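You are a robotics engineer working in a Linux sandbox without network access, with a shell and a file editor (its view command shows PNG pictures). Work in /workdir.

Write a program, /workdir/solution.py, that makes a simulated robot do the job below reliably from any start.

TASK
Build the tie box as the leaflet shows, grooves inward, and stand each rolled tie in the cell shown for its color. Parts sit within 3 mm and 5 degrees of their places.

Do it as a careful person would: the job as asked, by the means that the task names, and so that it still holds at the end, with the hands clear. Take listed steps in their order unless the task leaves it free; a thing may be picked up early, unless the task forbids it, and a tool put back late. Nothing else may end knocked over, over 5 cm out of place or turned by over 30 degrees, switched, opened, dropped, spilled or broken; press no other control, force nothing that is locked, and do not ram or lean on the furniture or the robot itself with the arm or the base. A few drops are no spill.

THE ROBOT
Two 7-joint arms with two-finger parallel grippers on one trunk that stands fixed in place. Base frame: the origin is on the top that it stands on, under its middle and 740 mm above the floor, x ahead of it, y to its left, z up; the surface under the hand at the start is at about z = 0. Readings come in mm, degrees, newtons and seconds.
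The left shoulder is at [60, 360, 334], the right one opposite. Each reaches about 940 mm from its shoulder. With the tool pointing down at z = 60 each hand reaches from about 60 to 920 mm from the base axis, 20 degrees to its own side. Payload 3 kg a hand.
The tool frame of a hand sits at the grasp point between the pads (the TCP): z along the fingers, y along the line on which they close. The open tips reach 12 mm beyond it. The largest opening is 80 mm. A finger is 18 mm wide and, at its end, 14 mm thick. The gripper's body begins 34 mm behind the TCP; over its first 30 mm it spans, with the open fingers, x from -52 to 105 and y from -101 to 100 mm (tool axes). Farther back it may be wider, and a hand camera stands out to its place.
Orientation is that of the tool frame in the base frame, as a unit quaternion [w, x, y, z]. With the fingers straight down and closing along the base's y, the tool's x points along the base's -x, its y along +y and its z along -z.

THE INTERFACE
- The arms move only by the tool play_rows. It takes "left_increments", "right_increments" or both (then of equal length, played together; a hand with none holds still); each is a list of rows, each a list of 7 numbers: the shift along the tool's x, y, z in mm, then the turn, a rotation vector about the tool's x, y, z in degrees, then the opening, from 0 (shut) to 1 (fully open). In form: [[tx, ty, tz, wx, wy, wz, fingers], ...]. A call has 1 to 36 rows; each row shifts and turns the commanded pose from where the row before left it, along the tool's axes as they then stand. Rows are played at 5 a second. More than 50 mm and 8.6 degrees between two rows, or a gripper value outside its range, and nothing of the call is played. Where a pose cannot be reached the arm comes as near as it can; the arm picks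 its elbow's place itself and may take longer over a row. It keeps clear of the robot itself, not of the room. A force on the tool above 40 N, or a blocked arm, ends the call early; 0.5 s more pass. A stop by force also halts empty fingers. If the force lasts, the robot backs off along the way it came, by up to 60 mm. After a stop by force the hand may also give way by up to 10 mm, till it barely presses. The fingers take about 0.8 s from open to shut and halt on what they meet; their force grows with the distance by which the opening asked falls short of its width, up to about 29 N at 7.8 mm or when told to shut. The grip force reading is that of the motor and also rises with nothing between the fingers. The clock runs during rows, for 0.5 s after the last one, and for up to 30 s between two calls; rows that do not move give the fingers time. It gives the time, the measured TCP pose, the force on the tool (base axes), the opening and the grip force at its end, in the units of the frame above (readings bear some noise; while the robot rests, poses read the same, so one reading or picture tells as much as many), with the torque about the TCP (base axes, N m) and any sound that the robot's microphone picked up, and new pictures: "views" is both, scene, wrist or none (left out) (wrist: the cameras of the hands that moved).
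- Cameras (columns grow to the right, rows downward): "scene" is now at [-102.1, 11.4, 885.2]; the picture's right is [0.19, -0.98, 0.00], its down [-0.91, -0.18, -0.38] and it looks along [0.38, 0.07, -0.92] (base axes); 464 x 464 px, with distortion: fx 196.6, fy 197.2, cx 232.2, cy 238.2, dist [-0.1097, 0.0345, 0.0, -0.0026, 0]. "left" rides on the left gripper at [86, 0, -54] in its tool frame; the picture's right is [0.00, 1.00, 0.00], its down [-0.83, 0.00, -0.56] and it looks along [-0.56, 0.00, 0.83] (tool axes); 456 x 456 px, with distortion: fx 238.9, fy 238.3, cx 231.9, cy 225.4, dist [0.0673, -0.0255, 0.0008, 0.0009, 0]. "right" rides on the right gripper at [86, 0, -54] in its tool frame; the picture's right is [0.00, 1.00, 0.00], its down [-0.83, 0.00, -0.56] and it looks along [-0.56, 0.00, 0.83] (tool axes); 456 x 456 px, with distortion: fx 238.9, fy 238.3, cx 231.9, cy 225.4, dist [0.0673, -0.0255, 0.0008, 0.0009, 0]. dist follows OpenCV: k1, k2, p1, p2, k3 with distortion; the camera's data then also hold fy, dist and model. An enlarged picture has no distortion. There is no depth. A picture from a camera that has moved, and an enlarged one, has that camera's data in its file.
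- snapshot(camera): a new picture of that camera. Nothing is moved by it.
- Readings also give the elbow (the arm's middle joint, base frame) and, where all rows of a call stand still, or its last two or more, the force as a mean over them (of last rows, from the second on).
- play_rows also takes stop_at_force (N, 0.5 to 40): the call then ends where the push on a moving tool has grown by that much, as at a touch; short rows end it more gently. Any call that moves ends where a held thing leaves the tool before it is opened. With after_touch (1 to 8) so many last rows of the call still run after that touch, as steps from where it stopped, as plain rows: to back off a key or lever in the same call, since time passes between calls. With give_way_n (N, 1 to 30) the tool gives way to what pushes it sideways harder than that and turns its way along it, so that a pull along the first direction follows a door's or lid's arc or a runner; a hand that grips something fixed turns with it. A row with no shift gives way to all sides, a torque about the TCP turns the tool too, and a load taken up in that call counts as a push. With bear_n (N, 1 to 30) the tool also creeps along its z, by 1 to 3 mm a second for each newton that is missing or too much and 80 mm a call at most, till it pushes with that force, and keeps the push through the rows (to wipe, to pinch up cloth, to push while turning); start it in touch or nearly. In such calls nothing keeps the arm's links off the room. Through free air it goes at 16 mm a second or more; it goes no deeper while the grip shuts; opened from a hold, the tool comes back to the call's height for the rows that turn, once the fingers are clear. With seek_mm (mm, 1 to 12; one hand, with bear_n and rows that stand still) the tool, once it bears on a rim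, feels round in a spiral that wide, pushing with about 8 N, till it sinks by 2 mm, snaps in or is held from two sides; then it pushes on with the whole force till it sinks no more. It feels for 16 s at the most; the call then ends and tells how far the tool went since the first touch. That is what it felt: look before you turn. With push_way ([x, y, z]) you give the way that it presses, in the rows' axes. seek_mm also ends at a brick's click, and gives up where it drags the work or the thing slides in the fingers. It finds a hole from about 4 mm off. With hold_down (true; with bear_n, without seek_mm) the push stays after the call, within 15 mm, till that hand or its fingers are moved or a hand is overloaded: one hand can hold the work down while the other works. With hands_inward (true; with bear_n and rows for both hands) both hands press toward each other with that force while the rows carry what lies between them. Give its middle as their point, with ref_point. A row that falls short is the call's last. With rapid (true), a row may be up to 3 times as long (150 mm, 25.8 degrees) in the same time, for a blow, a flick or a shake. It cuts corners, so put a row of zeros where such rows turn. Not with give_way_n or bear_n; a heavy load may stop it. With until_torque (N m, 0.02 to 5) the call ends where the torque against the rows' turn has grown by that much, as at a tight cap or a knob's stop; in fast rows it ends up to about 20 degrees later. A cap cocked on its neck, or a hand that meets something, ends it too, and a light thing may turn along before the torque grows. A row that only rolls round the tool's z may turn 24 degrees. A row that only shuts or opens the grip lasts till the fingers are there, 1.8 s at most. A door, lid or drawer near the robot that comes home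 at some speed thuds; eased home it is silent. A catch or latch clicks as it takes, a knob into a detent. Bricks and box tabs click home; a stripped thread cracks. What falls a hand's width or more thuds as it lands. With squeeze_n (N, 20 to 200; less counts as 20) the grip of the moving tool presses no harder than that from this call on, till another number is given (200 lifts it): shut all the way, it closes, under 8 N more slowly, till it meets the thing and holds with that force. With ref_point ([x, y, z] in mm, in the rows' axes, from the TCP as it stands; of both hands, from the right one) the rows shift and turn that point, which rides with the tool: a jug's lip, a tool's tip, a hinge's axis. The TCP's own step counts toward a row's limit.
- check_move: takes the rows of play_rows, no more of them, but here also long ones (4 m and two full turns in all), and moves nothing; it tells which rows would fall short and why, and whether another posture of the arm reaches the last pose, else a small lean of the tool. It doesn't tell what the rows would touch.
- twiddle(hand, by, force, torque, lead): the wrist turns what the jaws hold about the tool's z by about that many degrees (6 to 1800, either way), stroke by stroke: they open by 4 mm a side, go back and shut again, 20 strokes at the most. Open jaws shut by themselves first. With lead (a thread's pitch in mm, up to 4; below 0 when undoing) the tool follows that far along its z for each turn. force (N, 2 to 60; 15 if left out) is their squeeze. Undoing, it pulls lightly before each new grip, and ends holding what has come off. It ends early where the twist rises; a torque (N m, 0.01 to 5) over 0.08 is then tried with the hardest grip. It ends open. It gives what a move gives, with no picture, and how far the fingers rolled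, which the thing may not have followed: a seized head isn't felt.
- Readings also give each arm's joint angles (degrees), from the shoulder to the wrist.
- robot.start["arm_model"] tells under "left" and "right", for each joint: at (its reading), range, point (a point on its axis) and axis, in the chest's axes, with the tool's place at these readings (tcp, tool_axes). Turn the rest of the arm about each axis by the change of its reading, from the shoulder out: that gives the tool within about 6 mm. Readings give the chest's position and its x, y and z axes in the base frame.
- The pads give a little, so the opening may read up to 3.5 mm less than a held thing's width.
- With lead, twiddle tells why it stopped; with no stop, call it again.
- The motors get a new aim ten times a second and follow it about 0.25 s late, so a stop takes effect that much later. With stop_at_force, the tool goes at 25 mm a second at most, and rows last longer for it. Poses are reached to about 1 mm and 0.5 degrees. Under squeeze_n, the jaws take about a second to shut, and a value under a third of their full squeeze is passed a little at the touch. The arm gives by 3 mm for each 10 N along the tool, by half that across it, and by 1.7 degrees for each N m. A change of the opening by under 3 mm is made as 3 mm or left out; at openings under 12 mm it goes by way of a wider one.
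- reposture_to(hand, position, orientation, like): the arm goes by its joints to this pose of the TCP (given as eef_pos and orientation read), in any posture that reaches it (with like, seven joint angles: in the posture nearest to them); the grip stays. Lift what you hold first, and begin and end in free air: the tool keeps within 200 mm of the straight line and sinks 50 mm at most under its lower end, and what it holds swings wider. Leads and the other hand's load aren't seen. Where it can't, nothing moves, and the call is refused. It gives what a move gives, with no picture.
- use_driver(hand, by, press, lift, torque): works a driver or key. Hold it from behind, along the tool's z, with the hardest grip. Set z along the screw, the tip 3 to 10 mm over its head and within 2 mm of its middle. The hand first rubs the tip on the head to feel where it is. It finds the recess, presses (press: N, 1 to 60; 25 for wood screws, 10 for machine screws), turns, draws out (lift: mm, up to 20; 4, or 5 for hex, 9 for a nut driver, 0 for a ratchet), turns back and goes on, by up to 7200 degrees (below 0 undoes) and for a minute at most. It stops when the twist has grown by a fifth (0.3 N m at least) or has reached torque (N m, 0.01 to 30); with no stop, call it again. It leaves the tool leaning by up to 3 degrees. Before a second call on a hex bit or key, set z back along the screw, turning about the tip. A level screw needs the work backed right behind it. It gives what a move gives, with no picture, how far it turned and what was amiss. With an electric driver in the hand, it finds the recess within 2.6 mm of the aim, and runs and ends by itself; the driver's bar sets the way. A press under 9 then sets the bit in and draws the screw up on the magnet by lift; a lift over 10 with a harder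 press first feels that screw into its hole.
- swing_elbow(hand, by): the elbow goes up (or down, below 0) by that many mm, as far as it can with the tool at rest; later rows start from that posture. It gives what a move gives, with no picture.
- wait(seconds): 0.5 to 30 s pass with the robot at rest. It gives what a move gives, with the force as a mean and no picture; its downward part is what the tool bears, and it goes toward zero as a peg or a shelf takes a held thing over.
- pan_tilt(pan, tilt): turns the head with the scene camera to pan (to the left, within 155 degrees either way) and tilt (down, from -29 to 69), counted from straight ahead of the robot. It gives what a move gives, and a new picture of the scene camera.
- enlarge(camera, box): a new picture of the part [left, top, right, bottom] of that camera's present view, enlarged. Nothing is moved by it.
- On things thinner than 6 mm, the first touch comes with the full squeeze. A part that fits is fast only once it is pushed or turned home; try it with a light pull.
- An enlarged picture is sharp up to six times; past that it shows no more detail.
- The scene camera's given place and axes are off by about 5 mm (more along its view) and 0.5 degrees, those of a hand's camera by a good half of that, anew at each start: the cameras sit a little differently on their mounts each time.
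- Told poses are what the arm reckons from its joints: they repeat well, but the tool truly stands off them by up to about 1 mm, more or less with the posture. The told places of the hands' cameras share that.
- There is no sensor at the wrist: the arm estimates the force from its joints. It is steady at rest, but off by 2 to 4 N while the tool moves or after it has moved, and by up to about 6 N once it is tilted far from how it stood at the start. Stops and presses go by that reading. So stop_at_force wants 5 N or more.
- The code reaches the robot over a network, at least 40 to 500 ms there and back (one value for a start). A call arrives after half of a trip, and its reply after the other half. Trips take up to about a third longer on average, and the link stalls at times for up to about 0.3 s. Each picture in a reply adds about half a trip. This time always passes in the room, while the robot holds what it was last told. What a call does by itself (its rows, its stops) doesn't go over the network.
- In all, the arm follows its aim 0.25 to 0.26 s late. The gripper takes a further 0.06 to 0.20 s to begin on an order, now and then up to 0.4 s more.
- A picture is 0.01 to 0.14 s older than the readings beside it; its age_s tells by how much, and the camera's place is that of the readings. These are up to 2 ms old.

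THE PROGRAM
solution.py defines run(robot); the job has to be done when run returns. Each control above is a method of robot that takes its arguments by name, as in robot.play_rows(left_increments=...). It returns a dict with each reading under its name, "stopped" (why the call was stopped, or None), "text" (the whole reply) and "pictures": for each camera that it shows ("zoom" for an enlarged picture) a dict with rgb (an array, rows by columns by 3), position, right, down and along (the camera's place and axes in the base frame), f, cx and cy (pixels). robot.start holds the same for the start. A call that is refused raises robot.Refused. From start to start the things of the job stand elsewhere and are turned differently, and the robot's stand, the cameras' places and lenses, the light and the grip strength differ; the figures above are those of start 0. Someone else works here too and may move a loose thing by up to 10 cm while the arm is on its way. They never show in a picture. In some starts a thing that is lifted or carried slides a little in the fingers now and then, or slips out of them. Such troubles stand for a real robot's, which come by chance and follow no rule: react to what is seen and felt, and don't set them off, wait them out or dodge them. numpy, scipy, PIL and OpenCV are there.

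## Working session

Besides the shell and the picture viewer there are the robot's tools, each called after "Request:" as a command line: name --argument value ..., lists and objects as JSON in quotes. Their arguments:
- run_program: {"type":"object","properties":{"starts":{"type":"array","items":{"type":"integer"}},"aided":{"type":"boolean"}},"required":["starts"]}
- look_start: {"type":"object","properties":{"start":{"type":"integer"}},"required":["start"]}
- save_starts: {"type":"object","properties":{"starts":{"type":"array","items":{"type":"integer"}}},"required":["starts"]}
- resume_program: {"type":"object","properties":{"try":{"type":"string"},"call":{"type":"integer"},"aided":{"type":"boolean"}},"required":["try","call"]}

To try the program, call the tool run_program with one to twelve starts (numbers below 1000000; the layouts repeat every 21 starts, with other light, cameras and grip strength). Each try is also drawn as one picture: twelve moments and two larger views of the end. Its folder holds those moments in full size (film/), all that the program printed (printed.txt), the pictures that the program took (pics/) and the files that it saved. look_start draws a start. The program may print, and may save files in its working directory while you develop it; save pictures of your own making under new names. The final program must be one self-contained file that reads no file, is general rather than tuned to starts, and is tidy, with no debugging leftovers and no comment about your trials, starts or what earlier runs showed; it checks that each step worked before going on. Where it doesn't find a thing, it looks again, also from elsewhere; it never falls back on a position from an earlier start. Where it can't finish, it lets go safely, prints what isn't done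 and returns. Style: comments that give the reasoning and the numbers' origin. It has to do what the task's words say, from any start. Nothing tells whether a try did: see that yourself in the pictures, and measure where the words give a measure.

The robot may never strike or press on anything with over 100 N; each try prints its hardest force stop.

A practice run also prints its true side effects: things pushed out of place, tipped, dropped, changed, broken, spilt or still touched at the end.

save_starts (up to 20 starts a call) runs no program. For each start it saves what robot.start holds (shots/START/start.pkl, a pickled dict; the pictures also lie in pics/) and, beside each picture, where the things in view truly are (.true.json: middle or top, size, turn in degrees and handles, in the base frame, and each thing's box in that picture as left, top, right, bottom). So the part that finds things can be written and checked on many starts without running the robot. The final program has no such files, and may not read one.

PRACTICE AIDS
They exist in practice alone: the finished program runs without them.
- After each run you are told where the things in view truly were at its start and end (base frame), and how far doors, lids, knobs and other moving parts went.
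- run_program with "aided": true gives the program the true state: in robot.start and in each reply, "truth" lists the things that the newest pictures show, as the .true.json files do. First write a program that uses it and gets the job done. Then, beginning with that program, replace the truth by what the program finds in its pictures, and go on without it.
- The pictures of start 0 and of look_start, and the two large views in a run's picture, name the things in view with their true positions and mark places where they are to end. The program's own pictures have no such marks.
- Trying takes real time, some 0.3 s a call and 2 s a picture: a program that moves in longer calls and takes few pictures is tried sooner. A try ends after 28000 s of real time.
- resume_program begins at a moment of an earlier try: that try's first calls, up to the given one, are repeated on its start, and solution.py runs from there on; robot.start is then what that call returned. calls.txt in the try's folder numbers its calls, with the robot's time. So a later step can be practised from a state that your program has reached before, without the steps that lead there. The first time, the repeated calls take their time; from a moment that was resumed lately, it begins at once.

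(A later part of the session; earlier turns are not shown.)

```bash
cd /workdir && cat src/a*.py src/b*.py
```

```text
"""Builds the tie box of the leaflet and stands the six ties in their cells.

All lengths are in mm and all angles in degrees.  Poses are 4 x 4 matrices in the robot's base frame.
"""
import copy
import itertools
import re

import cv2
import numpy as np
from scipy.optimize import least_squares, linear_sum_assignment
from scipy.signal import fftconvolve
from scipy.spatial.transform import Rotation


class Trouble(Exception):
    """A step did not work; the caller looks again and retries, or gives up."""


# ---------------------------------------------------------------------------------------------- poses

def rot(axis, angle):
    """Rotation matrices about axis 0, 1 or 2, for one angle or an array of them."""
    a = np.radians(angle)
    i, j = (axis + 1) % 3, (axis + 2) % 3
    R = np.zeros(np.shape(a) + (3, 3))
    R[..., axis, axis] = 1
    R[..., i, i] = R[..., j, j] = np.cos(a)
    R[..., j, i] = np.sin(a)
    R[..., i, j] = -np.sin(a)
    return R


def frame(position=(0, 0, 0), R=np.eye(3)):
    T = np.eye(4)
    T[:3, :3], T[:3, 3] = R, position
    return T


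def upright(x, y, z=0, yaw=0):
    return frame((x, y, z), rot(2, yaw))


def raised(T, dz):
    return frame((0, 0, dz)) @ T


def inv(T):
    return frame(-T[:3, :3].T @ T[:3, 3], T[:3, :3].T)


def apply(T, points):
    return np.asarray(points, float) @ T[:3, :3].T + T[:3, 3]


def motion(v):
    """The pose of a shift v[:3] and a rotation vector v[3:]."""
    return frame(v[:3], Rotation.from_rotvec(v[3:], degrees=True).as_matrix())


def difference(A, B):
    """Shift and rotation vector that lead from pose A to pose B, in A's axes."""
    D = inv(A) @ B
    return np.r_[D[:3, 3], Rotation.from_matrix(D[:3, :3]).as_rotvec(degrees=True)]


def yaw_of(T):
    return np.degrees(np.arctan2(T[1, 0], T[0, 0]))


def level(T, z=0):
    return upright(T[0, 3], T[1, 3], z, yaw_of(T))


def tilt_of(T):
    return np.degrees(np.arccos(np.clip(T[2, 2], -1, 1)))


def norm(v):
    return np.linalg.norm(v, axis=-1)


class Solid:
    """A box of half sizes `half` round `pose`, its upright edges rounded by `radius` (so also a cylinder)."""

    def __init__(self, pose, half, radius=0):
        self.pose, self.half, self.radius = pose, np.array(half, float), radius

    def moved(self, T):
        return Solid(T @ self.pose, self.half, self.radius)

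    def distance(self, points):
        d = np.abs((points - self.pose[:3, 3]) @ self.pose[:3, :3]) - self.half
        a, b = d[..., 0] + self.radius, d[..., 1] + self.radius
        side = np.hypot(np.maximum(a, 0), np.maximum(b, 0)) + np.minimum(np.maximum(a, b), 0) - self.radius
        return np.hypot(np.maximum(side, 0), np.maximum(d[..., 2], 0)) + np.minimum(np.maximum(side, d[..., 2]), 0)

    def entry(self, eye, points, grow):
        """At what share of the way from the eye to each point the solid, grown by `grow`, is met; infinite if never.

        Round solids count as octagons.
        """
        axes, half = self.pose[:3, :3], self.half + grow
        if self.radius:
            axes = np.c_[axes, axes[:, :2] @ [[1, 1], [1, -1]] / 2 ** .5]
            half = np.r_[half, [(self.half[:2].sum() - 2 * self.radius) / 2 ** .5 + self.radius + grow] * 2]
        start, way = ((eye - self.pose[:3, 3]) @ axes)[:, None], axes.T @ (points - eye).T + 1e-9
        t0, t1 = (-half[:, None] - start) / way, (half[:, None] - start) / way
        enter, leave = np.minimum(t0, t1).max(0), np.maximum(t0, t1).min(0)
        return np.where((enter < leave) & (leave > 0), enter, np.inf)

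    def hides(self, eye, points, grow):
        return self.entry(eye, points, grow) < 1


def block(xs, ys, zs, radius=0):
    """The solid between the given bounds."""
    bounds = np.array([xs, ys, zs], float)
    return Solid(frame(bounds.mean(1)), np.abs(bounds[:, 1] - bounds[:, 0]) / 2, radius)


# ---------------------------------------------------------------------------------------------- the arms

# Link lengths as robot.start["arm_model"] gives them; the left arm is the mirror image of the right one.
UPPER_ARM = np.array([82.5, 0, 316])
FOREARM = np.array([-82.5, 0, 384])
WRIST_TO_TCP = np.array([-88., 0, 207])
FINGERS_DOWN = np.diag([-1., 1, -1])

# The links as spheres (x, y, z, radius), sized from side views of one arm taken by the other hand's camera.
# Each entry: the joint whose axes they turn with, the point they hang from, the spheres.
LINKS = [
    (0, 'shoulder', [(0, y, 0, 60) for y in (-65, 0, 65)] + [(0, y, -70, 56) for y in (-30, 30)]),
    (2, 'shoulder', [(0, 0, 75, 66), (0, 0, 140, 58), (0, 0, 200, 58), (35, 0, 260, 70)]),
    (3, 'elbow', [(0, -55, 0, 58), (0, 55, 0, 58), (-45, 0, 45, 68), (-82, 0, 105, 58), (-82, 0, 165, 56)]),
    (4, 'wrist', [(0, 45, -165, 44), (0, 72, -110, 40), (0, 78, -55, 42), (0, 68, 0, 50)]),
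    (5, 'wrist', [(0, -5, 0, 52), (-45, 0, 15, 48), (-88, 0, -48, 44), (-88, 0, 0, 46), (-88, 0, 45, 46)]),
]
LINK_RADII = np.array([sphere[3] for _, _, spheres in LINKS for sphere in spheres], float)
# The robot stops its arms short of each other; by these spheres it keeps 27 mm, and 48 mm beside the forearm.
BERTHS = np.array([15] * 15 + [36] * 3 + [15] * 5)
SHOULDER_SPHERES = slice(0, 5)
INNER_SPHERES = slice(0, 9)        # shoulder and upper arm, which the folded wrist and the hand can meet
OUTER_SPHERES = slice(14, None)    # from the middle of the forearm to the wrist
GRIPPER = np.array(
    [(0, 0, -135, 46), (0, -70, -125, 26), (0, 70, -125, 26)]                                   # flange, knob, cable
    + [(0, y, z, 22) for y in np.linspace(-80, 80, 7) for z in (-56, -88)]                      # body
    + [(-43, -9, -52, 10), (-43, 9, -52, 10), (-40, 0, -68, 17)]                                # box on its back
    + [(93, 0, -63, 18), (65, 0, -77, 9), (42, 0, -86, 9)], float)                              # camera and stalk


def hand_spheres(width):
    """The gripper with its fingers at that opening, in the tool frame."""
    finger = [(3, 7, 5, 7), (-3, 7, 5, 7), (0, 8, -3, 8), (0, 14, -14, 9), (0, 17, -26, 10)]
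    return np.vstack([GRIPPER, [(x, side * (width / 2 + y), z, r) for x, y, z, r in finger for side in (-1, 1)]])


def hand_blocks(width):
    """What of the gripper can hide things from its own camera, in the tool frame."""
    blocks = [block((-23, 23), (-103, 103), (-110, -33))]
    for side in (-1, 1):
        for half, y0, y1, z0, z1 in (9.5, 0, 15, -6, 12), (10.5, 4, 20, -14, -5), (11.5, 9, 26, -34, -14):
            blocks.append(block((-half, half), (side * (width / 2 + y0), side * (width / 2 + y1)), (z0, z1)))
    return blocks


class Arm:
    """Kinematics of one arm.  Postures are arrays of seven joint angles, or stacks of them."""

    def __init__(self, name, start):
        model = start['arm_model'][name]
        self.side = 1 if name == 'left' else -1
        self.mirror = np.array([1, -self.side, 1])
        self.shoulder = np.array(start['chest position']) + model['point'][0]
        self.limits = np.array(model['range'])
        self.refused = np.zeros((0, 7))    # postures that the robot would not take

    def chain(self, q):
        R, axes = np.eye(3), []
        for joint in range(7):
            R = R @ rot(1 if joint % 2 else 2, q[..., joint])
            axes.append(R)
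        elbow = axes[2] @ UPPER_ARM
        return axes, {'shoulder': 0 * elbow, 'elbow': elbow, 'wrist': elbow + axes[3] @ FOREARM}

    def tool(self, q):
        axes, points = self.chain(q)
        T = np.zeros(q.shape[:-1] + (4, 4))
        T[..., :3, :3] = axes[6] * self.mirror * self.mirror[:, None]
        T[..., :3, 3] = self.shoulder + (points['wrist'] + axes[5] @ WRIST_TO_TCP) * self.mirror
        T[..., 3, 3] = 1
        return T

    def link_centres(self, q):
        axes, points = self.chain(q)
        centres = [points[origin][..., None, :] + np.array(spheres, float)[:, :3] @ np.swapaxes(axes[joint], -1, -2)
                   for joint, origin, spheres in LINKS]
        return self.shoulder + np.concatenate(centres, -2) * self.mirror

    def slack(self, q):
        """How far each joint is from the nearer end of its range."""
        return np.minimum(q - self.limits[:, 0], self.limits[:, 1] - q)

    def postures(self, T, step=3):
        """All postures that put the tool at T, one set for every `step` degrees of the last joint.

        That joint fixes the wrist's place; the distance from the shoulder then gives the elbow's bend,
        and the direction of the shoulder as the wrist sees it gives the two other wrist joints.
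        """
        q7 = np.arange(*self.limits[6], step)
        R6 = T[:3, :3] * self.mirror * self.mirror[:, None] @ rot(2, -q7)
        wrist = (T[:3, 3] - self.shoulder) * self.mirror - R6 @ WRIST_TO_TCP
        a, b = norm(UPPER_ARM), norm(FOREARM)
        bent = np.arctan2(UPPER_ARM[0], UPPER_ARM[2]) - np.arctan2(FOREARM[0], FOREARM[2])
        found = []
        with np.errstate(invalid='ignore'):
            q4 = np.degrees(np.arccos((norm(wrist) ** 2 - a * a - b * b) / (2 * a * b)) + bent)
            v = UPPER_ARM @ rot(1, q4) + FOREARM
            u = np.einsum('nji,nj->ni', R6, wrist)
            sine = -u[:, 1] / v[:, 0]
            for cosine in np.sqrt(1 - sine ** 2), -np.sqrt(1 - sine ** 2):
                q5 = np.degrees(np.arctan2(sine, cosine))
                q6 = (np.degrees(np.arctan2(v[:, 0] * cosine, v[:, 2]) - np.arctan2(u[:, 0], u[:, 2])) + 90) % 360 - 90
                R3 = R6 @ rot(1, -q6) @ rot(2, -q5) @ rot(1, -q4)
                for s in (1, -1):
                    q1 = np.degrees(np.arctan2(s * R3[:, 1, 2], s * R3[:, 0, 2]))
                    q2 = s * np.degrees(np.arccos(R3[:, 2, 2]))
                    q3 = np.degrees(np.arctan2(s * R3[:, 2, 1], -s * R3[:, 2, 0]))
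                    found.append(np.c_[q1, q2, q3, q4, q5, q6, q7])
            found = np.vstack(found)
            return found[self.slack(found).min(1) > 3]

    def follow(self, q, poses):
        """The postures that least joint motion gives along a line of tool poses, much as the robot picks them."""
        path = []
        for T in poses:
            for _ in range(3):
                here = self.tool(q + np.vstack([np.zeros(7), 0.01 * np.eye(7)]))
                moves = inv(here[0]) @ np.concatenate([T[None], here[1:]])
                # 3 mm of shift count as much as one degree of turn.
                v = np.c_[moves[:, :3, 3] / 3, Rotation.from_matrix(moves[:, :3, :3]).as_rotvec(degrees=True)]
                J = v[1:].T / 0.01
                q = q + J.T @ np.linalg.solve(J @ J.T + 1e-4 * np.eye(6), v[0])
            path.append(q if norm(v[0]) < 1 else q * np.nan)

    def strain(self, q):
        """A cost that prefers the elbow up over the line from shoulder to wrist and all joints off their ends."""
        axes, points = self.chain(q)
        swing = np.degrees(np.abs(np.arcsin(axes[3][..., 2, 1])))
        flipped = np.maximum(np.abs(q[..., 2]) - 70, 0) + np.maximum(np.abs(q[..., 4]) - 70, 0)
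        low = np.maximum(150 - points['elbow'][..., 2], 0)
        return 0.5 * swing + 0.5 * flipped + 0.2 * low + 3 * np.maximum(14 - self.slack(q), 0).sum(-1)

    def foot(self):
        """The arm's fixed column and its mounting plate."""
        return [solid.moved(frame((*self.shoulder[:2], 0))) for solid in (
            block((-58, 58), (-58, 58), (0, 230), 58), block((-150, 68), (-70, 70), (0, 100), 66),
            block((-160, 76), (-92, 92), (0, 20), 70))]

    def preserve(self):
        """The room round the foot that the robot keeps the other arm out of: mainly a box, with 10 mm to spare."""
        return [solid.moved(frame((*self.shoulder[:2], 0))) for solid in (
            block((-68, 68), (-68, 68), (0, 230), 68), block((-165, 79), (-87, 87), (0, 149)),
            block((-100, 100), (-75, 75), (0, 149), 75))]

    def unlike_refused(self, q):
        """Under 1 if the posture, or the tool pose that it gives, is much like one that the robot refused."""
        if not len(self.refused):
            return np.full(q.shape[:-1], 1e3)
        joints = np.abs(q[..., None, :6] - self.refused[:, :6]).max(-1) / 8
        D = self.tool(q)[..., None, :3, :] - self.tool(self.refused)[:, :3]
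        tool = np.maximum(norm(D[..., 3]) / 20, np.abs(D[..., :3]).max((-1, -2)) / np.radians(25))
        return np.minimum(joints, tool).min(-1)


# The scene camera's mast: a drum, a platform on it, and a pole that leans back by 11 degrees.
MAST = [block((-48, 48), (-48, 48), (0, 60), 48), block((-36, 36), (-36, 36), (0, 88), 20),
        block((-110, 74), (-23, 23), (86, 106)),
        block((-17, 17), (-17, 17), (0, 800), 12).moved(frame((-2, 0, 104), rot(1, -11)))]

ARM_GAP = 12     # least distance of the arm from anything; its spheres are good to about half of that
HAND_GAP = 1.5   # least distance of the fingers from what stands beside the thing that they take


class Space:
    """Tells how freely one arm can stand and move among the things, with what its hand holds."""

    def __init__(self, arm, things, body, other_arm, width, load=None):
        self.arm, self.things, self.body, self.other_arm = arm, things, body, other_arm
        self.hand = hand_spheres(width)
        self.load = np.zeros((0, 4)) if load is None else load

    @staticmethod
    def gap(centres, radii, solids):
        gaps = np.full(centres.shape[:-2], 1e3)
        if centres.shape[-2]:
            low, high = centres.reshape(-1, 3).min(0), centres.reshape(-1, 3).max(0)
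            for solid in solids:
                at = solid.pose[:3, 3]
                if norm(at - np.clip(at, low, high)) < norm(solid.half) + radii.max() + 60:
                    gaps = np.minimum(gaps, (solid.distance(centres) - radii).min(-1))
        return gaps

    @staticmethod
    def sphere_gap(centres, radii, others, other_radii):
        squares = ((centres ** 2).sum(-1)[..., None] + (others ** 2).sum(-1)[..., None, :]
                   - 2 * centres @ np.swapaxes(others, -1, -2))
        return (np.sqrt(np.abs(squares)) - radii[:, None] - other_radii).min((-1, -2))

    def tool_spheres(self, T, with_load):
        spheres = np.vstack([self.hand, self.load]) if with_load else self.hand
        return spheres[:, :3] @ np.swapaxes(T[..., :3, :3], -1, -2) + T[..., None, :3, 3], spheres[:, 3]

    def hand_gap(self, T, with_load=True):
        """Distance of the hand at the pose or poses T from the things on the table."""
        return self.gap(*self.tool_spheres(T, with_load), self.things)

    def arm_gap(self, q):
        """Distance of the links from everything, and of the hand from the robot itself."""
        links = self.arm.link_centres(q)
        hand, hand_radii = self.tool_spheres(self.arm.tool(q), True)
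        moving = slice(SHOULDER_SPHERES.stop, None)
        outer = np.concatenate([links[..., OUTER_SPHERES, :], hand], -2)
        outer_radii = np.r_[LINK_RADII[OUTER_SPHERES], hand_radii]
        whole, whole_radii = np.concatenate([links, hand], -2), np.r_[LINK_RADII + BERTHS, hand_radii + 10]
        return np.min([
            self.gap(links[..., moving, :], LINK_RADII[moving], self.things + self.body),
            self.gap(hand, hand_radii, self.body) + 6,    # the hand's shape is known better
            self.gap(outer, outer_radii, self.arm.foot()),
            self.sphere_gap(outer, outer_radii, links[..., INNER_SPHERES, :], LINK_RADII[INNER_SPHERES]),
            self.sphere_gap(hand, hand_radii, links[..., 12:17, :], LINK_RADII[12:17]) + 10,
            self.sphere_gap(whole, whole_radii, self.other_arm[:, :3], self.other_arm[:, 3]),
            ARM_GAP + 100 * (self.arm.unlike_refused(q) - 1)], axis=0)

    def best_postures(self, T, count, near=None):
        """Up to `count` clearly different, clear postures for the tool pose T, with their costs, best first."""
        q = self.arm.postures(T)
        cost = self.arm.strain(q)
        if near is not None and len(q):
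            cost = cost + 0.1 * np.abs(q - near).max(1)
        order = np.argsort(cost)[:60]
        q, cost = q[order], cost[order]
        if len(q):
            gap = self.arm_gap(q)
            cost = np.where(gap > ARM_GAP, cost + 1.5 * np.maximum(35 - gap, 0), np.inf)
        chosen = []
        for i in np.argsort(cost):
            if np.isfinite(cost[i]) and len(chosen) < count and all(np.abs(q[i] - c).max() > 15 for _, c in chosen):
                chosen.append((cost[i], q[i]))
        return chosen

    def way_down(self, T, lift):
        """How to come to the tool pose T along a line from `lift` higher up: (cost, posture there, pose there).

        The line is as steep as the pads' plane allows, or else it runs along the fingers.
        The cost is infinite if neither is possible.
        """
        steepest = (0, 0, 1) - T[2, 1] * T[:3, 1]
        for penalty, way in (0, steepest / max(steepest[2], .7)), (20, -T[:3, 2] / max(-T[2, 2], .7)):
            line = np.array([frame(way * lift * share) @ T for share in (1, .66, .33, 0)])
            gap = self.hand_gap(line, with_load=False).min()
            if gap < HAND_GAP or self.gap(*self.tool_spheres(line, False), self.body).min() + 6 < ARM_GAP:
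                continue
            options = []
            for _, q in self.best_postures(line[0], 3):
                path = np.vstack([q, self.arm.follow(q, line[1:])])
                if np.isfinite(path).all() and self.arm.slack(path).min() > 3:
                    arm_gap = self.arm_gap(path).min()
                    if arm_gap > ARM_GAP:
                        cost = self.arm.strain(path).max() + 1.5 * max(35 - arm_gap, 0) + 3 * max(10 - gap, 0)
                        options.append((cost + penalty + 60 * abs(T[2, 1]), q, line[0]))
            if options:
                return min(options, key=lambda option: option[0])
        return np.inf, None, None

    def free_line(self, a, b, arm_gap, hand_gap):
        q = np.linspace(a, b, int(np.abs(b - a).max() / 1.5) + 2)
        return all(self.hand_gap(self.arm.tool(part)).min() > hand_gap and self.arm_gap(part).min() > arm_gap
                   for part in (q[::6], q))

    def arc(self, start, goal, height, inward):
        """Postures that lead the tool round the shoulder, with its lowest point at `height` or more.

        The arc is drawn in by the share `inward` at its middle.  Points of it that the arm cannot reach are left out.
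        """
        tools = self.arm.tool(np.array([start, goal]))
        centres, radii = self.tool_spheres(tools, True)
        lows = (centres[..., 2] - radii).min(1)
        a, b = (tools[:, :2, 3] - self.arm.shoulder[:2]) @ (1, 1j)
        path = [start]
        for share in np.linspace(0, 1, int(max(np.abs(goal - start).max() / 35, abs(b - a) / 140)) + 2):
            even = start + share * (goal - start)
            T = self.arm.tool(even)
            centres, radii = self.tool_spheres(T, True)
            at = a * (b / a) ** share * (1 - inward * np.sin(np.pi * share))
            T[:2, 3] = self.arm.shoulder[:2] + (at.real, at.imag)
            T[2, 3] += max(height, np.interp(share, (0, 1), lows)) - (centres[:, 2] - radii).min()
            q = self.arm.postures(T, 1.5)
            q = q[np.argsort(norm(q - even) + norm(q - path[-1]))[:30]]
            if len(q) and norm(q[0] - even) < 90 and (0 < share < 1 or norm(T[:3, 3] - tools[:, :3, 3]).min() > 10):
                path.append(q[np.argmin(np.arange(len(q)) + 3 * np.maximum(30 - self.arm_gap(q), 0))])
        return path[1:] + [goal]

    def route(self, start, goal):
        """Postures from start to goal between which all joints can turn evenly without touching anything.

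        A part is carried just high enough to clear the ties, so that it does not fall far if it slips.
        """
        ends = np.array([start, goal])
        room = np.array([self.arm_gap(ends).min(), self.hand_gap(self.arm.tool(ends)).min()]) - 4
        for margins in (25, 25), (ARM_GAP, 10):
            def free(a, b):
                return self.free_line(a, b, *np.minimum(room, margins))

            if not len(self.load) and free(start, goal):
                return [goal]
            for height, inward in itertools.product((85, 115, 160, 230, 320), (0, .15, -.15, .3, -.4)):
                path = self.arc(start, goal, height, inward)
                if all(map(free, [start] + path, path)):
                    return path
            path = self.detour(start, goal, free)
            if path:
                return path
        raise Trouble('no free way for the arm')

    def detour(self, start, goal, free):
        """Grows a tree of postures from either end till they meet; stepping aside means mostly going up and over."""
        random = np.random.default_rng(0)
        trees = [[[start]], [[goal]]]
        for attempt in range(1500):
            tree, other = trees[attempt % 2], trees[1 - attempt % 2]
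            spread = 10 + attempt / 15
            aim = start + random.random() * (goal - start) + spread * random.normal((0, -.5, 0, -1, 0, 1.2, 0), 1)
            aim = np.clip(aim, self.arm.limits[:, 0] + 8, self.arm.limits[:, 1] - 8)
            branch = min(tree, key=lambda path: norm(path[-1] - aim))
            aim = branch[-1] + (aim - branch[-1]) * min(1, random.choice((8, 20, 45)) / np.abs(aim - branch[-1]).max())
            if not free(branch[-1], aim):
                continue
            tree.append(branch + [aim])
            meeting = min(other, key=lambda path: norm(path[-1] - aim))
            if free(aim, meeting[-1]):
                path = (tree[-1] + meeting[::-1])[::-1 if attempt % 2 else 1]
                short = [0]
                while short[-1] < len(path) - 1:
                    short.append(next(j for j in range(len(path) - 1, short[-1], -1)
                                      if j == short[-1] + 1 or free(path[short[-1]], path[j])))
                return [path[j] for j in short[1:]]
        return None
```

```bash
cd /workdir && cat src/c*.py src/d*.py
```

```text
# ---------------------------------------------------------------------------------------------- cameras and hands

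class Picture:
    """An undistorted picture with the pose of the camera that took it."""

    def __init__(self, data, correction=np.eye(4)):
        self.rgb = np.asarray(data['rgb'], np.float32)
        self.f, self.centre = data['f'], np.array([data['cx'], data['cy']])
        self.told = frame(data['position'], Rotation.from_matrix(np.c_[data['right'], data['down'], data['along']]).as_matrix())
        self.pose = self.told @ correction
        self.gradients = None
        self.spheres, self.screens = np.zeros((0, 4)), []    # what of the robot was in view

    @property
    def eye(self):
        return self.pose[:3, 3]

    def pixels(self, points):
        p = (points - self.eye) @ self.pose[:3, :3]
        return self.centre + self.f * p[..., :2] / np.maximum(p[..., 2:], 1)

    def on_level(self, pixels, z):
        """The points at height z that the pixels show."""
        xy = (np.asarray(pixels, float) - self.centre) / self.f
        rays = xy @ self.pose[:3, :2].T + self.pose[:3, 2]
        return self.eye + rays * (z - self.eye[2]) / np.minimum(rays[..., 2:], -1e-3)

    def inside(self, pixels, border=2):
        return ((pixels > border) & (pixels < np.array(self.rgb.shape[1::-1]) - 1 - border)).all(-1)

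    @staticmethod
    def sample(image, pixels):
        """The image's values at an array of pixels of any shape."""
        count = pixels.size // 2
        rows = np.resize(pixels.astype(np.float32), (count // 1024 + 1, 1024, 2))    # remap takes no longer rows
        values = cv2.remap(image, rows, None, cv2.INTER_LINEAR, borderMode=cv2.BORDER_REPLICATE)
        return values.reshape(-1, *image.shape[2:])[:count].reshape(pixels.shape[:-1] + image.shape[2:])


class Camera:
    """Takes enlarged pictures, which are sharper than the whole view and free of distortion."""

    def __init__(self, robot, name):
        self.robot, self.name = robot, name
        self.view = Picture(robot.start['pictures'][name])
        self.lens = robot.start['pictures'][name].get('dist', np.zeros(5))
        self.correction = np.eye(4)    # from the told pose of the camera to its true one

    def shoot(self, points=None, told=None):
        """A picture of the smallest square that holds the points; `told` is the camera's pose if it has moved."""
        size = len(self.view.rgb)
        low, side = np.zeros(2), size
        if told is not None:
            self.view.told = told
        if points is not None:
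            self.view.pose = self.view.told @ self.correction
            xy = np.clip((self.view.pixels(np.asarray(points, float)) - self.view.centre) / self.view.f, -1.3, 1.3)
            r2 = (xy ** 2).sum(-1, keepdims=True)
            uv = np.clip(self.view.centre + self.view.f * xy * (1 + self.lens[0] * r2 + self.lens[1] * r2 ** 2), 0, size)
            side = np.clip(np.ptp(uv, axis=0).max() + 6, size / 6, size)    # nothing is gained beyond six times
            low = np.clip((uv.min(0) + uv.max(0) - side) / 2, 0, size - side)
        box = [int(v) for v in (*low, *(np.floor(low) + int(side)))]
        return Picture(self.robot.enlarge(camera=self.name, box=box)['pictures']['zoom'], self.correction)


CAMERA = np.array([86., 0, -54])    # where a hand's camera sits in the tool frame


class Hand:
    """One arm with its gripper and camera.  Keeps track of the commanded pose, from which all rows count."""

    def __init__(self, robot, name):
        self.robot, self.name = robot, name
        self.arm = Arm(name, robot.start)
        self.camera = Camera(robot, name)
        self.read(robot.start)
        self.aim, self.opening, self.posture = self.pose, 80, None
        self.mount, self.shots = frame(CAMERA, self.pose[:3, :3].T @ self.camera.view.told[:3, :3]), 1
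        self.held, self.span = None, 0      # the thing in the jaws, and its width between the pads
        self.in_hand = self.gripped = None  # its pose in the tool frame: now, and before it turned between the pads
        # At rest the arm stands folded and high.  The left one turns well aside; a wall keeps the right one from that.
        self.rest = np.array([-110, -20, 0, 125, 0, 80, 0.] if name == 'left' else [-5, -36, 0, 135, 0, 80, 0.])

    def read(self, reply):
        w, *xyz = reply[self.name + '_orientation']
        self.pose = frame(reply[self.name + '_eef_pos'], Rotation.from_quat([*xyz, w]).as_matrix())
        self.q = np.array(reply[self.name + '_joint angles'])
        self.width = reply[self.name + '_width']
        self.force = np.array(reply[self.name + '_wrist_force'])
        self.stopped, self.text = reply['stopped'], reply['text']

    def spheres(self, q):
        hand = hand_spheres(self.width)
        return np.vstack([np.c_[self.arm.link_centres(q), LINK_RADII], np.c_[apply(self.arm.tool(q), hand[:, :3]), hand[:, 3]]])

    def shoot(self, points=None):
        """A picture.  The readings tell the tool's place better than it does, but it tells the axes more finely."""
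        picture = self.camera.shoot(points, self.pose @ self.mount)
        picture.told[:3, 3] = apply(self.pose, CAMERA)
        picture.pose = picture.told @ self.camera.correction
        self.shots += 1
        self.mount = self.mount @ motion(difference(self.pose @ self.mount, picture.told) / self.shots)
        self.pose = picture.told @ inv(self.mount)
        return picture

    def rows(self, poses, step):
        """Rows that lead in straight lines through the poses, at most `step` mm each."""
        rows, at = [], self.aim
        for goal in poses:
            v, start = difference(at, goal), at
            count = int(max(norm(v[:3]) / step, norm(v[3:]) / min(8, step / 3))) + 1
            for i in range(1, count + 1):
                to = start @ motion(v * i / count)
                rows.append([*map(float, difference(at, to)), self.opening / 80])
                at = to
        return rows

    def move(self, *poses, step=20, **options):
        """Goes through the poses; False if it ended at a touch that `stop_at_force` asked for."""
        rows = self.rows(poses, step)
        self.aim, self.posture = poses[-1], None
        for first in range(0, len(rows), 36):
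            self.read(self.robot.play_rows(**{self.name + '_increments': rows[first:first + 36]}, **options))
            short = re.findall(r'short by ([\d.]+) mm and ([\d.]+) degrees', self.text)
            if self.stopped or short:
                self.aim = self.pose
            if self.stopped and options and re.search('as was asked|passed its limit', self.stopped):
                return False
            if self.stopped and 'left the tool' in self.stopped and not self.held:    # no news, or none for this hand
                return self.move(*poses, step=step, **options)
            if self.stopped:
                raise Trouble(f'the {self.name} arm was stopped: {self.stopped}')
            if short and norm(difference(self.pose, poses[-1])) > 3:
                self.arm.refused = np.vstack([self.arm.refused, self.q])
                raise Trouble(f'the {self.name} arm cannot go there')
        return True

    def trim(self, share):
        """Lets later moves make up for a share of the distance by which the hand has missed its aim."""
        self.aim = self.aim @ motion(share * difference(self.aim, self.pose))

    def grip(self, opening):
        self.opening = float(np.clip(opening, 13, 80)) if opening else 0    # narrower ones go by way of a wide one
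        self.move(self.aim, self.aim)

    def reposture(self, q, depth=0):
        """Turns the joints evenly to q, in parts short enough for the robot to take the direct way."""
        self.posture = None
        for part in np.linspace(self.q, q, int(np.abs(q - self.q).max() / (70, 22)[depth]) + 2)[1:]:
            T = self.arm.tool(part)
            x, y, z, w = Rotation.from_matrix(T[:3, :3]).as_quat()
            try:
                self.read(self.robot.reposture_to(hand=self.name, position=T[:3, 3].tolist(),
                                                  orientation=[float(v) for v in (w, x, y, z)], like=part.tolist()))
            except self.robot.Refused as refusal:
                if depth == 1:
                    self.arm.refused = np.vstack([self.arm.refused, part])
                    raise Trouble(f'the {self.name} arm cannot go there: {refusal}') from None
                self.reposture(part, depth + 1)
            self.aim = self.pose if self.stopped else T
            if self.stopped and 'left the tool' in self.stopped and not self.held:
                self.reposture(part, depth)
            if self.stopped:
                raise Trouble(f'the {self.name} arm was stopped: {self.stopped}')

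    def hold(self, thing, pose, span):
        self.held, self.in_hand, self.gripped, self.span = thing, pose, pose, span

    def has_lost_its_part(self):
        return self.held and self.width < self.span - 4    # the pads give by up to 3.5 mm

    def settle(self):
        """Lets the arm come to rest, since a picture is older than the pose that is told with it."""
        self.read(self.robot.wait(seconds=.7))


# ---------------------------------------------------------------------------------------------- the things

def loop(points):
    """The edges of a closed polygon."""
    points = np.asarray(points, float)
    return np.stack([points, np.roll(points, -1, 0)], 1)


def prism(outline, axis, low, high):
    """The edges of an outline that is drawn out along an axis."""
    ends = [np.insert(np.array(outline, float), axis, at, 1) for at in (low, high)]
    return np.vstack([loop(ends[0]), loop(ends[1]), np.stack(ends, 1)])


def rectangle(half_x, half_y, notches=(), depth=0):
    """A rectangle round the origin, with notches 6 mm wide in its +y side."""
    cuts = [(x + dx, half_y - dy) for x in sorted(notches, reverse=True) for dx, dy in ((3, 0), (3, depth), (-3, depth), (-3, 0))]
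    return np.array([(-half_x, -half_y), (half_x, -half_y), (half_x, half_y), *cuts, (-half_x, half_y)], float)


def flat(outline, z):
    return loop(np.insert(np.array(outline, float), 2, z, 1))


def circle(radius, count=24):
    return radius * rot(2, np.arange(count) * 360 / count)[:, :2, 0]


def lattice(xs, ys, zs):
    return np.array(list(itertools.product(xs, ys, zs)), float)


class Shape:
    """What a kind of thing looks like, in its own frame: z up from the middle of its foot.

    hull: the solids that a hand must avoid.  blocks: finer ones that tell which of its own edges are hidden.
    marks: (colour, weight, points); points in it should show its colour, those round it (weight < 0) should not.
    """

    def __init__(self, hull, edges, marks=(), blocks=None, turns=(0,)):
        self.hull, self.edges, self.marks, self.blocks, self.turns = hull, edges, marks, blocks or hull, turns
        self.half = hull[0].half
        self.height = 2 * self.half[2]
        self.size = norm(edges[..., :2]).max()
        self.thickness, self.round, self.long = 2 * self.half[1], bool(hull[0].radius), self.half[0] > 30
        self.middle = frame((0, 0, self.half[2]))

    def resting(self, R):
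        """The pose on the table, with the middle over the origin, after quarter turns R."""
        return frame((0, 0, np.abs(R[2]) @ self.half), R) @ inv(self.middle)

    def turned_over(self, pose, R):
        """The pose after a turn R about the middle."""
        return pose @ self.middle @ frame(R=R) @ inv(self.middle)


def board(length, thickness, height, colour, edges):
    along = np.linspace(-length / 2 + 5, length / 2 - 5, 12)
    marks = [(colour, 1, lattice(along, [0], [height - 4])), (colour, -.3, lattice([-length / 2 - 12, length / 2 + 12], [0], [height - 4]))]
    return Shape([block((-length / 2, length / 2), (-thickness / 2, thickness / 2), (0, height))], edges, marks)


def wall(length, grooves):
    return board(length, 9, 50, 'red wood', prism(rectangle(length / 2, 4.5, grooves, 3), 2, 0, 50))


def divider(length, slots, way):
    """Its slots reach half way through, from the top (way 1) or from below (way -1)."""
    return board(length, 5, 46, 'pale wood', prism(rectangle(length / 2, 23, slots, 23) * (1, way) + (0, 23), 1, -2.5, 2.5))


def cylinder(radius, height, marks):
    return Shape([block((-radius, radius), (-radius, radius), (0, height), radius)],
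                 np.vstack([flat(circle(radius), 0), flat(circle(radius), height)]), marks)


def core(radius, zs):
    return np.array([(x, y, z) for x, y in [(0, 0), *circle(radius, 8)] for z in zs])


def ring(outline, zs):
    return np.array([(x, y, z) for x, y in outline for z in zs])


# The kit's sizes, measured in close pictures.  Every groove, slot and socket is 1 mm wider than what goes into it.
FLOOR = 18                   # top of the base
PEG = np.array([108.5, 73])  # the pegs stand at the four mirror images of this point; the walls run between them
PITCH = 71                   # from one cell to the next
PEGS = lattice((-1, 1), (-1, 1), [0])[:, :2] * PEG
PLATE = lattice(range(-28, 29, 4), [-87], [FLOOR + 1])    # the brass plate marks the front

POST = Shape(
    [block((-12, 12), (-12, 12), (0, 60))],
    prism([(-12, -12), (12, -12), (12, -5), (6, -5), (6, 5), (12, 5), (12, 12), (5, 12), (5, 6), (-5, 6), (-5, 12), (-12, 12)], 2, 0, 60),
    [('post', 1, core(7, (6, 30, 54))), ('post', -.7, ring(circle(28, 12), (6, 54)))],
    [block(xs, ys, (0, 60)) for xs, ys in (((-12, 6), (-12, 6)), ((-12, 12), (-12, -5)), ((-12, -5), (-12, 12)), ((5, 12), (5, 12)))])
POST_END_FOR_END = rot(2, 90) @ rot(0, 180)    # leaves its grooves where they were
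BOARDS = {'long wall': wall(204, (-PITCH / 2, PITCH / 2)), 'short wall': wall(133, (0,)),
          'long divider': divider(213, (-PITCH / 2, PITCH / 2), 1), 'cross divider': divider(142, (0,), -1)}
TIES = {colour: cylinder(26, 75, [(colour, 1, core(18, (10, 40, 70))), (colour, -.7, ring(circle(40, 12), (10, 70)))])
        for colour in ('red', 'blue', 'yellow', 'green', 'purple', 'white')}
BASE = Shape(
    [block((-126.5, 126.5), (-91, 91), (0, FLOOR))] + [block((x - 4, x + 4), (y - 4, y + 4), (0, 32)) for x, y in PEGS],
    np.vstack([flat(rectangle(126.4, 90.8), FLOOR - .4), flat(rectangle(103, 67.5), FLOOR + 1)]),
    [('dark wood', .5, np.vstack([lattice(range(-90, 91, 12), (-76, 76), [FLOOR]), lattice((-119, -112, 112, 119), range(-56, 57, 12), [FLOOR])])),
     ('felt', .5, lattice(range(-96, 97, 16), range(-60, 61, 15), [FLOOR])),
     ('dark wood', -.5, np.vstack([lattice(range(-120, 121, 12), (-104, -58, 58, 104), [FLOOR]), lattice((-140, -94, 94, 140), range(-56, 57, 12), [FLOOR])]))],
    turns=range(-180, 0, 4))

# The rack holds the boards side by side, 36 mm apart and 8 mm over the table.
RACKED = [(name, upright(0, 36 * (i - 3), 8)) for i, name in enumerate(
    ['cross divider'] * 2 + ['short wall'] * 2 + ['long divider'] + ['long wall'] * 2)]
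RACK = Shape([block((-42, 42), (-131, 131), (0, 22))], np.vstack([apply(T, BOARDS[name].edges) for name, T in RACKED]),
             [(colour, weight / 7, apply(T, points)) for name, T in RACKED for colour, weight, points in BOARDS[name].marks],
             [BOARDS[name].hull[0].moved(T) for name, T in RACKED] + [block((-42, 42), (-131, 131), (0, 22))], range(-180, 180, 4))

# The leaflet is an A3 sheet that leans back by 30 degrees; SHEET leads from its frame to that of its face.
SHEET = frame((0, 0, 1), rot(0, 60))
LEAFLET = Shape(
    [block((-220, 220), (0, 305), (-6, 6)).moved(T @ SHEET) for T in (np.eye(4), upright(0, 300, 0, 180))],
    apply(SHEET, np.vstack([flat(rectangle(212, 149) + (0, 149), 0), flat(rectangle(48, 34.5) + (102, 45), 0)])),
    [('white', 1, apply(SHEET, lattice((-200, -170, -30, 0, 30, 170, 200), (10, 40, 70), [0]))),
     ('white', -.6, lattice(range(-200, 201, 25), [-14], [0])), ('white', -.4, apply(SHEET, lattice((-228, 228), (10, 40, 70), [0])))],
    [block((-213, 213), (0, 300), (-6, 0)).moved(SHEET)], range(-130, -49, 4))
PLAN = SHEET @ frame((102, 45, 0))    # the view from above, drawn at a scale of 0.38
PLAN_SCALE = 0.38

# The spray can is no part of the job, but it is tall and as yellow as one of the ties.
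CAN = cylinder(28, 210, [('yellow', .7, core(14, (15, 55, 95, 135))), ('teal', .6, core(14, (185,))),
                         ('yellow', -.3, ring(circle(48, 12), (15, 95)))])

LOOSE = {**{colour + ' tie': (shape, 1) for colour, shape in TIES.items()}, 'corner post': (POST, 4)}    # shape and number
KIT = {**LOOSE, **{name: (shape, [other for other, _ in RACKED].count(name)) for name, shape in BOARDS.items()}}


class Thing:
    def __init__(self, name, shape, pose):
        self.name, self.shape, self.pose = name, shape, pose
        self.place = None     # once it is in the box: where it should be, in the base's frame
        self.seat = None      # and where it was seen to be

    @property
    def solids(self):
        return [solid.moved(self.pose) for solid in self.shape.hull]

    @property
    def fallen(self):
        return tilt_of(self.pose) > 6

    @property
    def spot(self):
        return (self.pose @ self.shape.middle)[:2, 3]

    def corners(self, margin=0):
        """The corners of a box round it, with a margin at the sides."""
        points, grow = self.shape.edges.reshape(-1, 3), margin * (1 - np.abs(self.pose[2, :3]))
        return apply(self.pose, lattice(*np.c_[points.min(0) - grow, points.max(0) + grow]))


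def together(things, origin):
    """One shape for things that stand together, in the frame `origin`."""
    parts = [(thing.shape, inv(origin) @ thing.pose) for thing in things]
    return Shape([solid.moved(T) for shape, T in parts for solid in shape.hull],
                 np.vstack([apply(T, shape.edges) for shape, T in parts]),
                 [(colour, weight / len(parts), apply(T, points)) for shape, T in parts for colour, weight, points in shape.marks],
                 [solid.moved(T) for shape, T in parts for solid in shape.blocks], range(-180, 180, 4))
```

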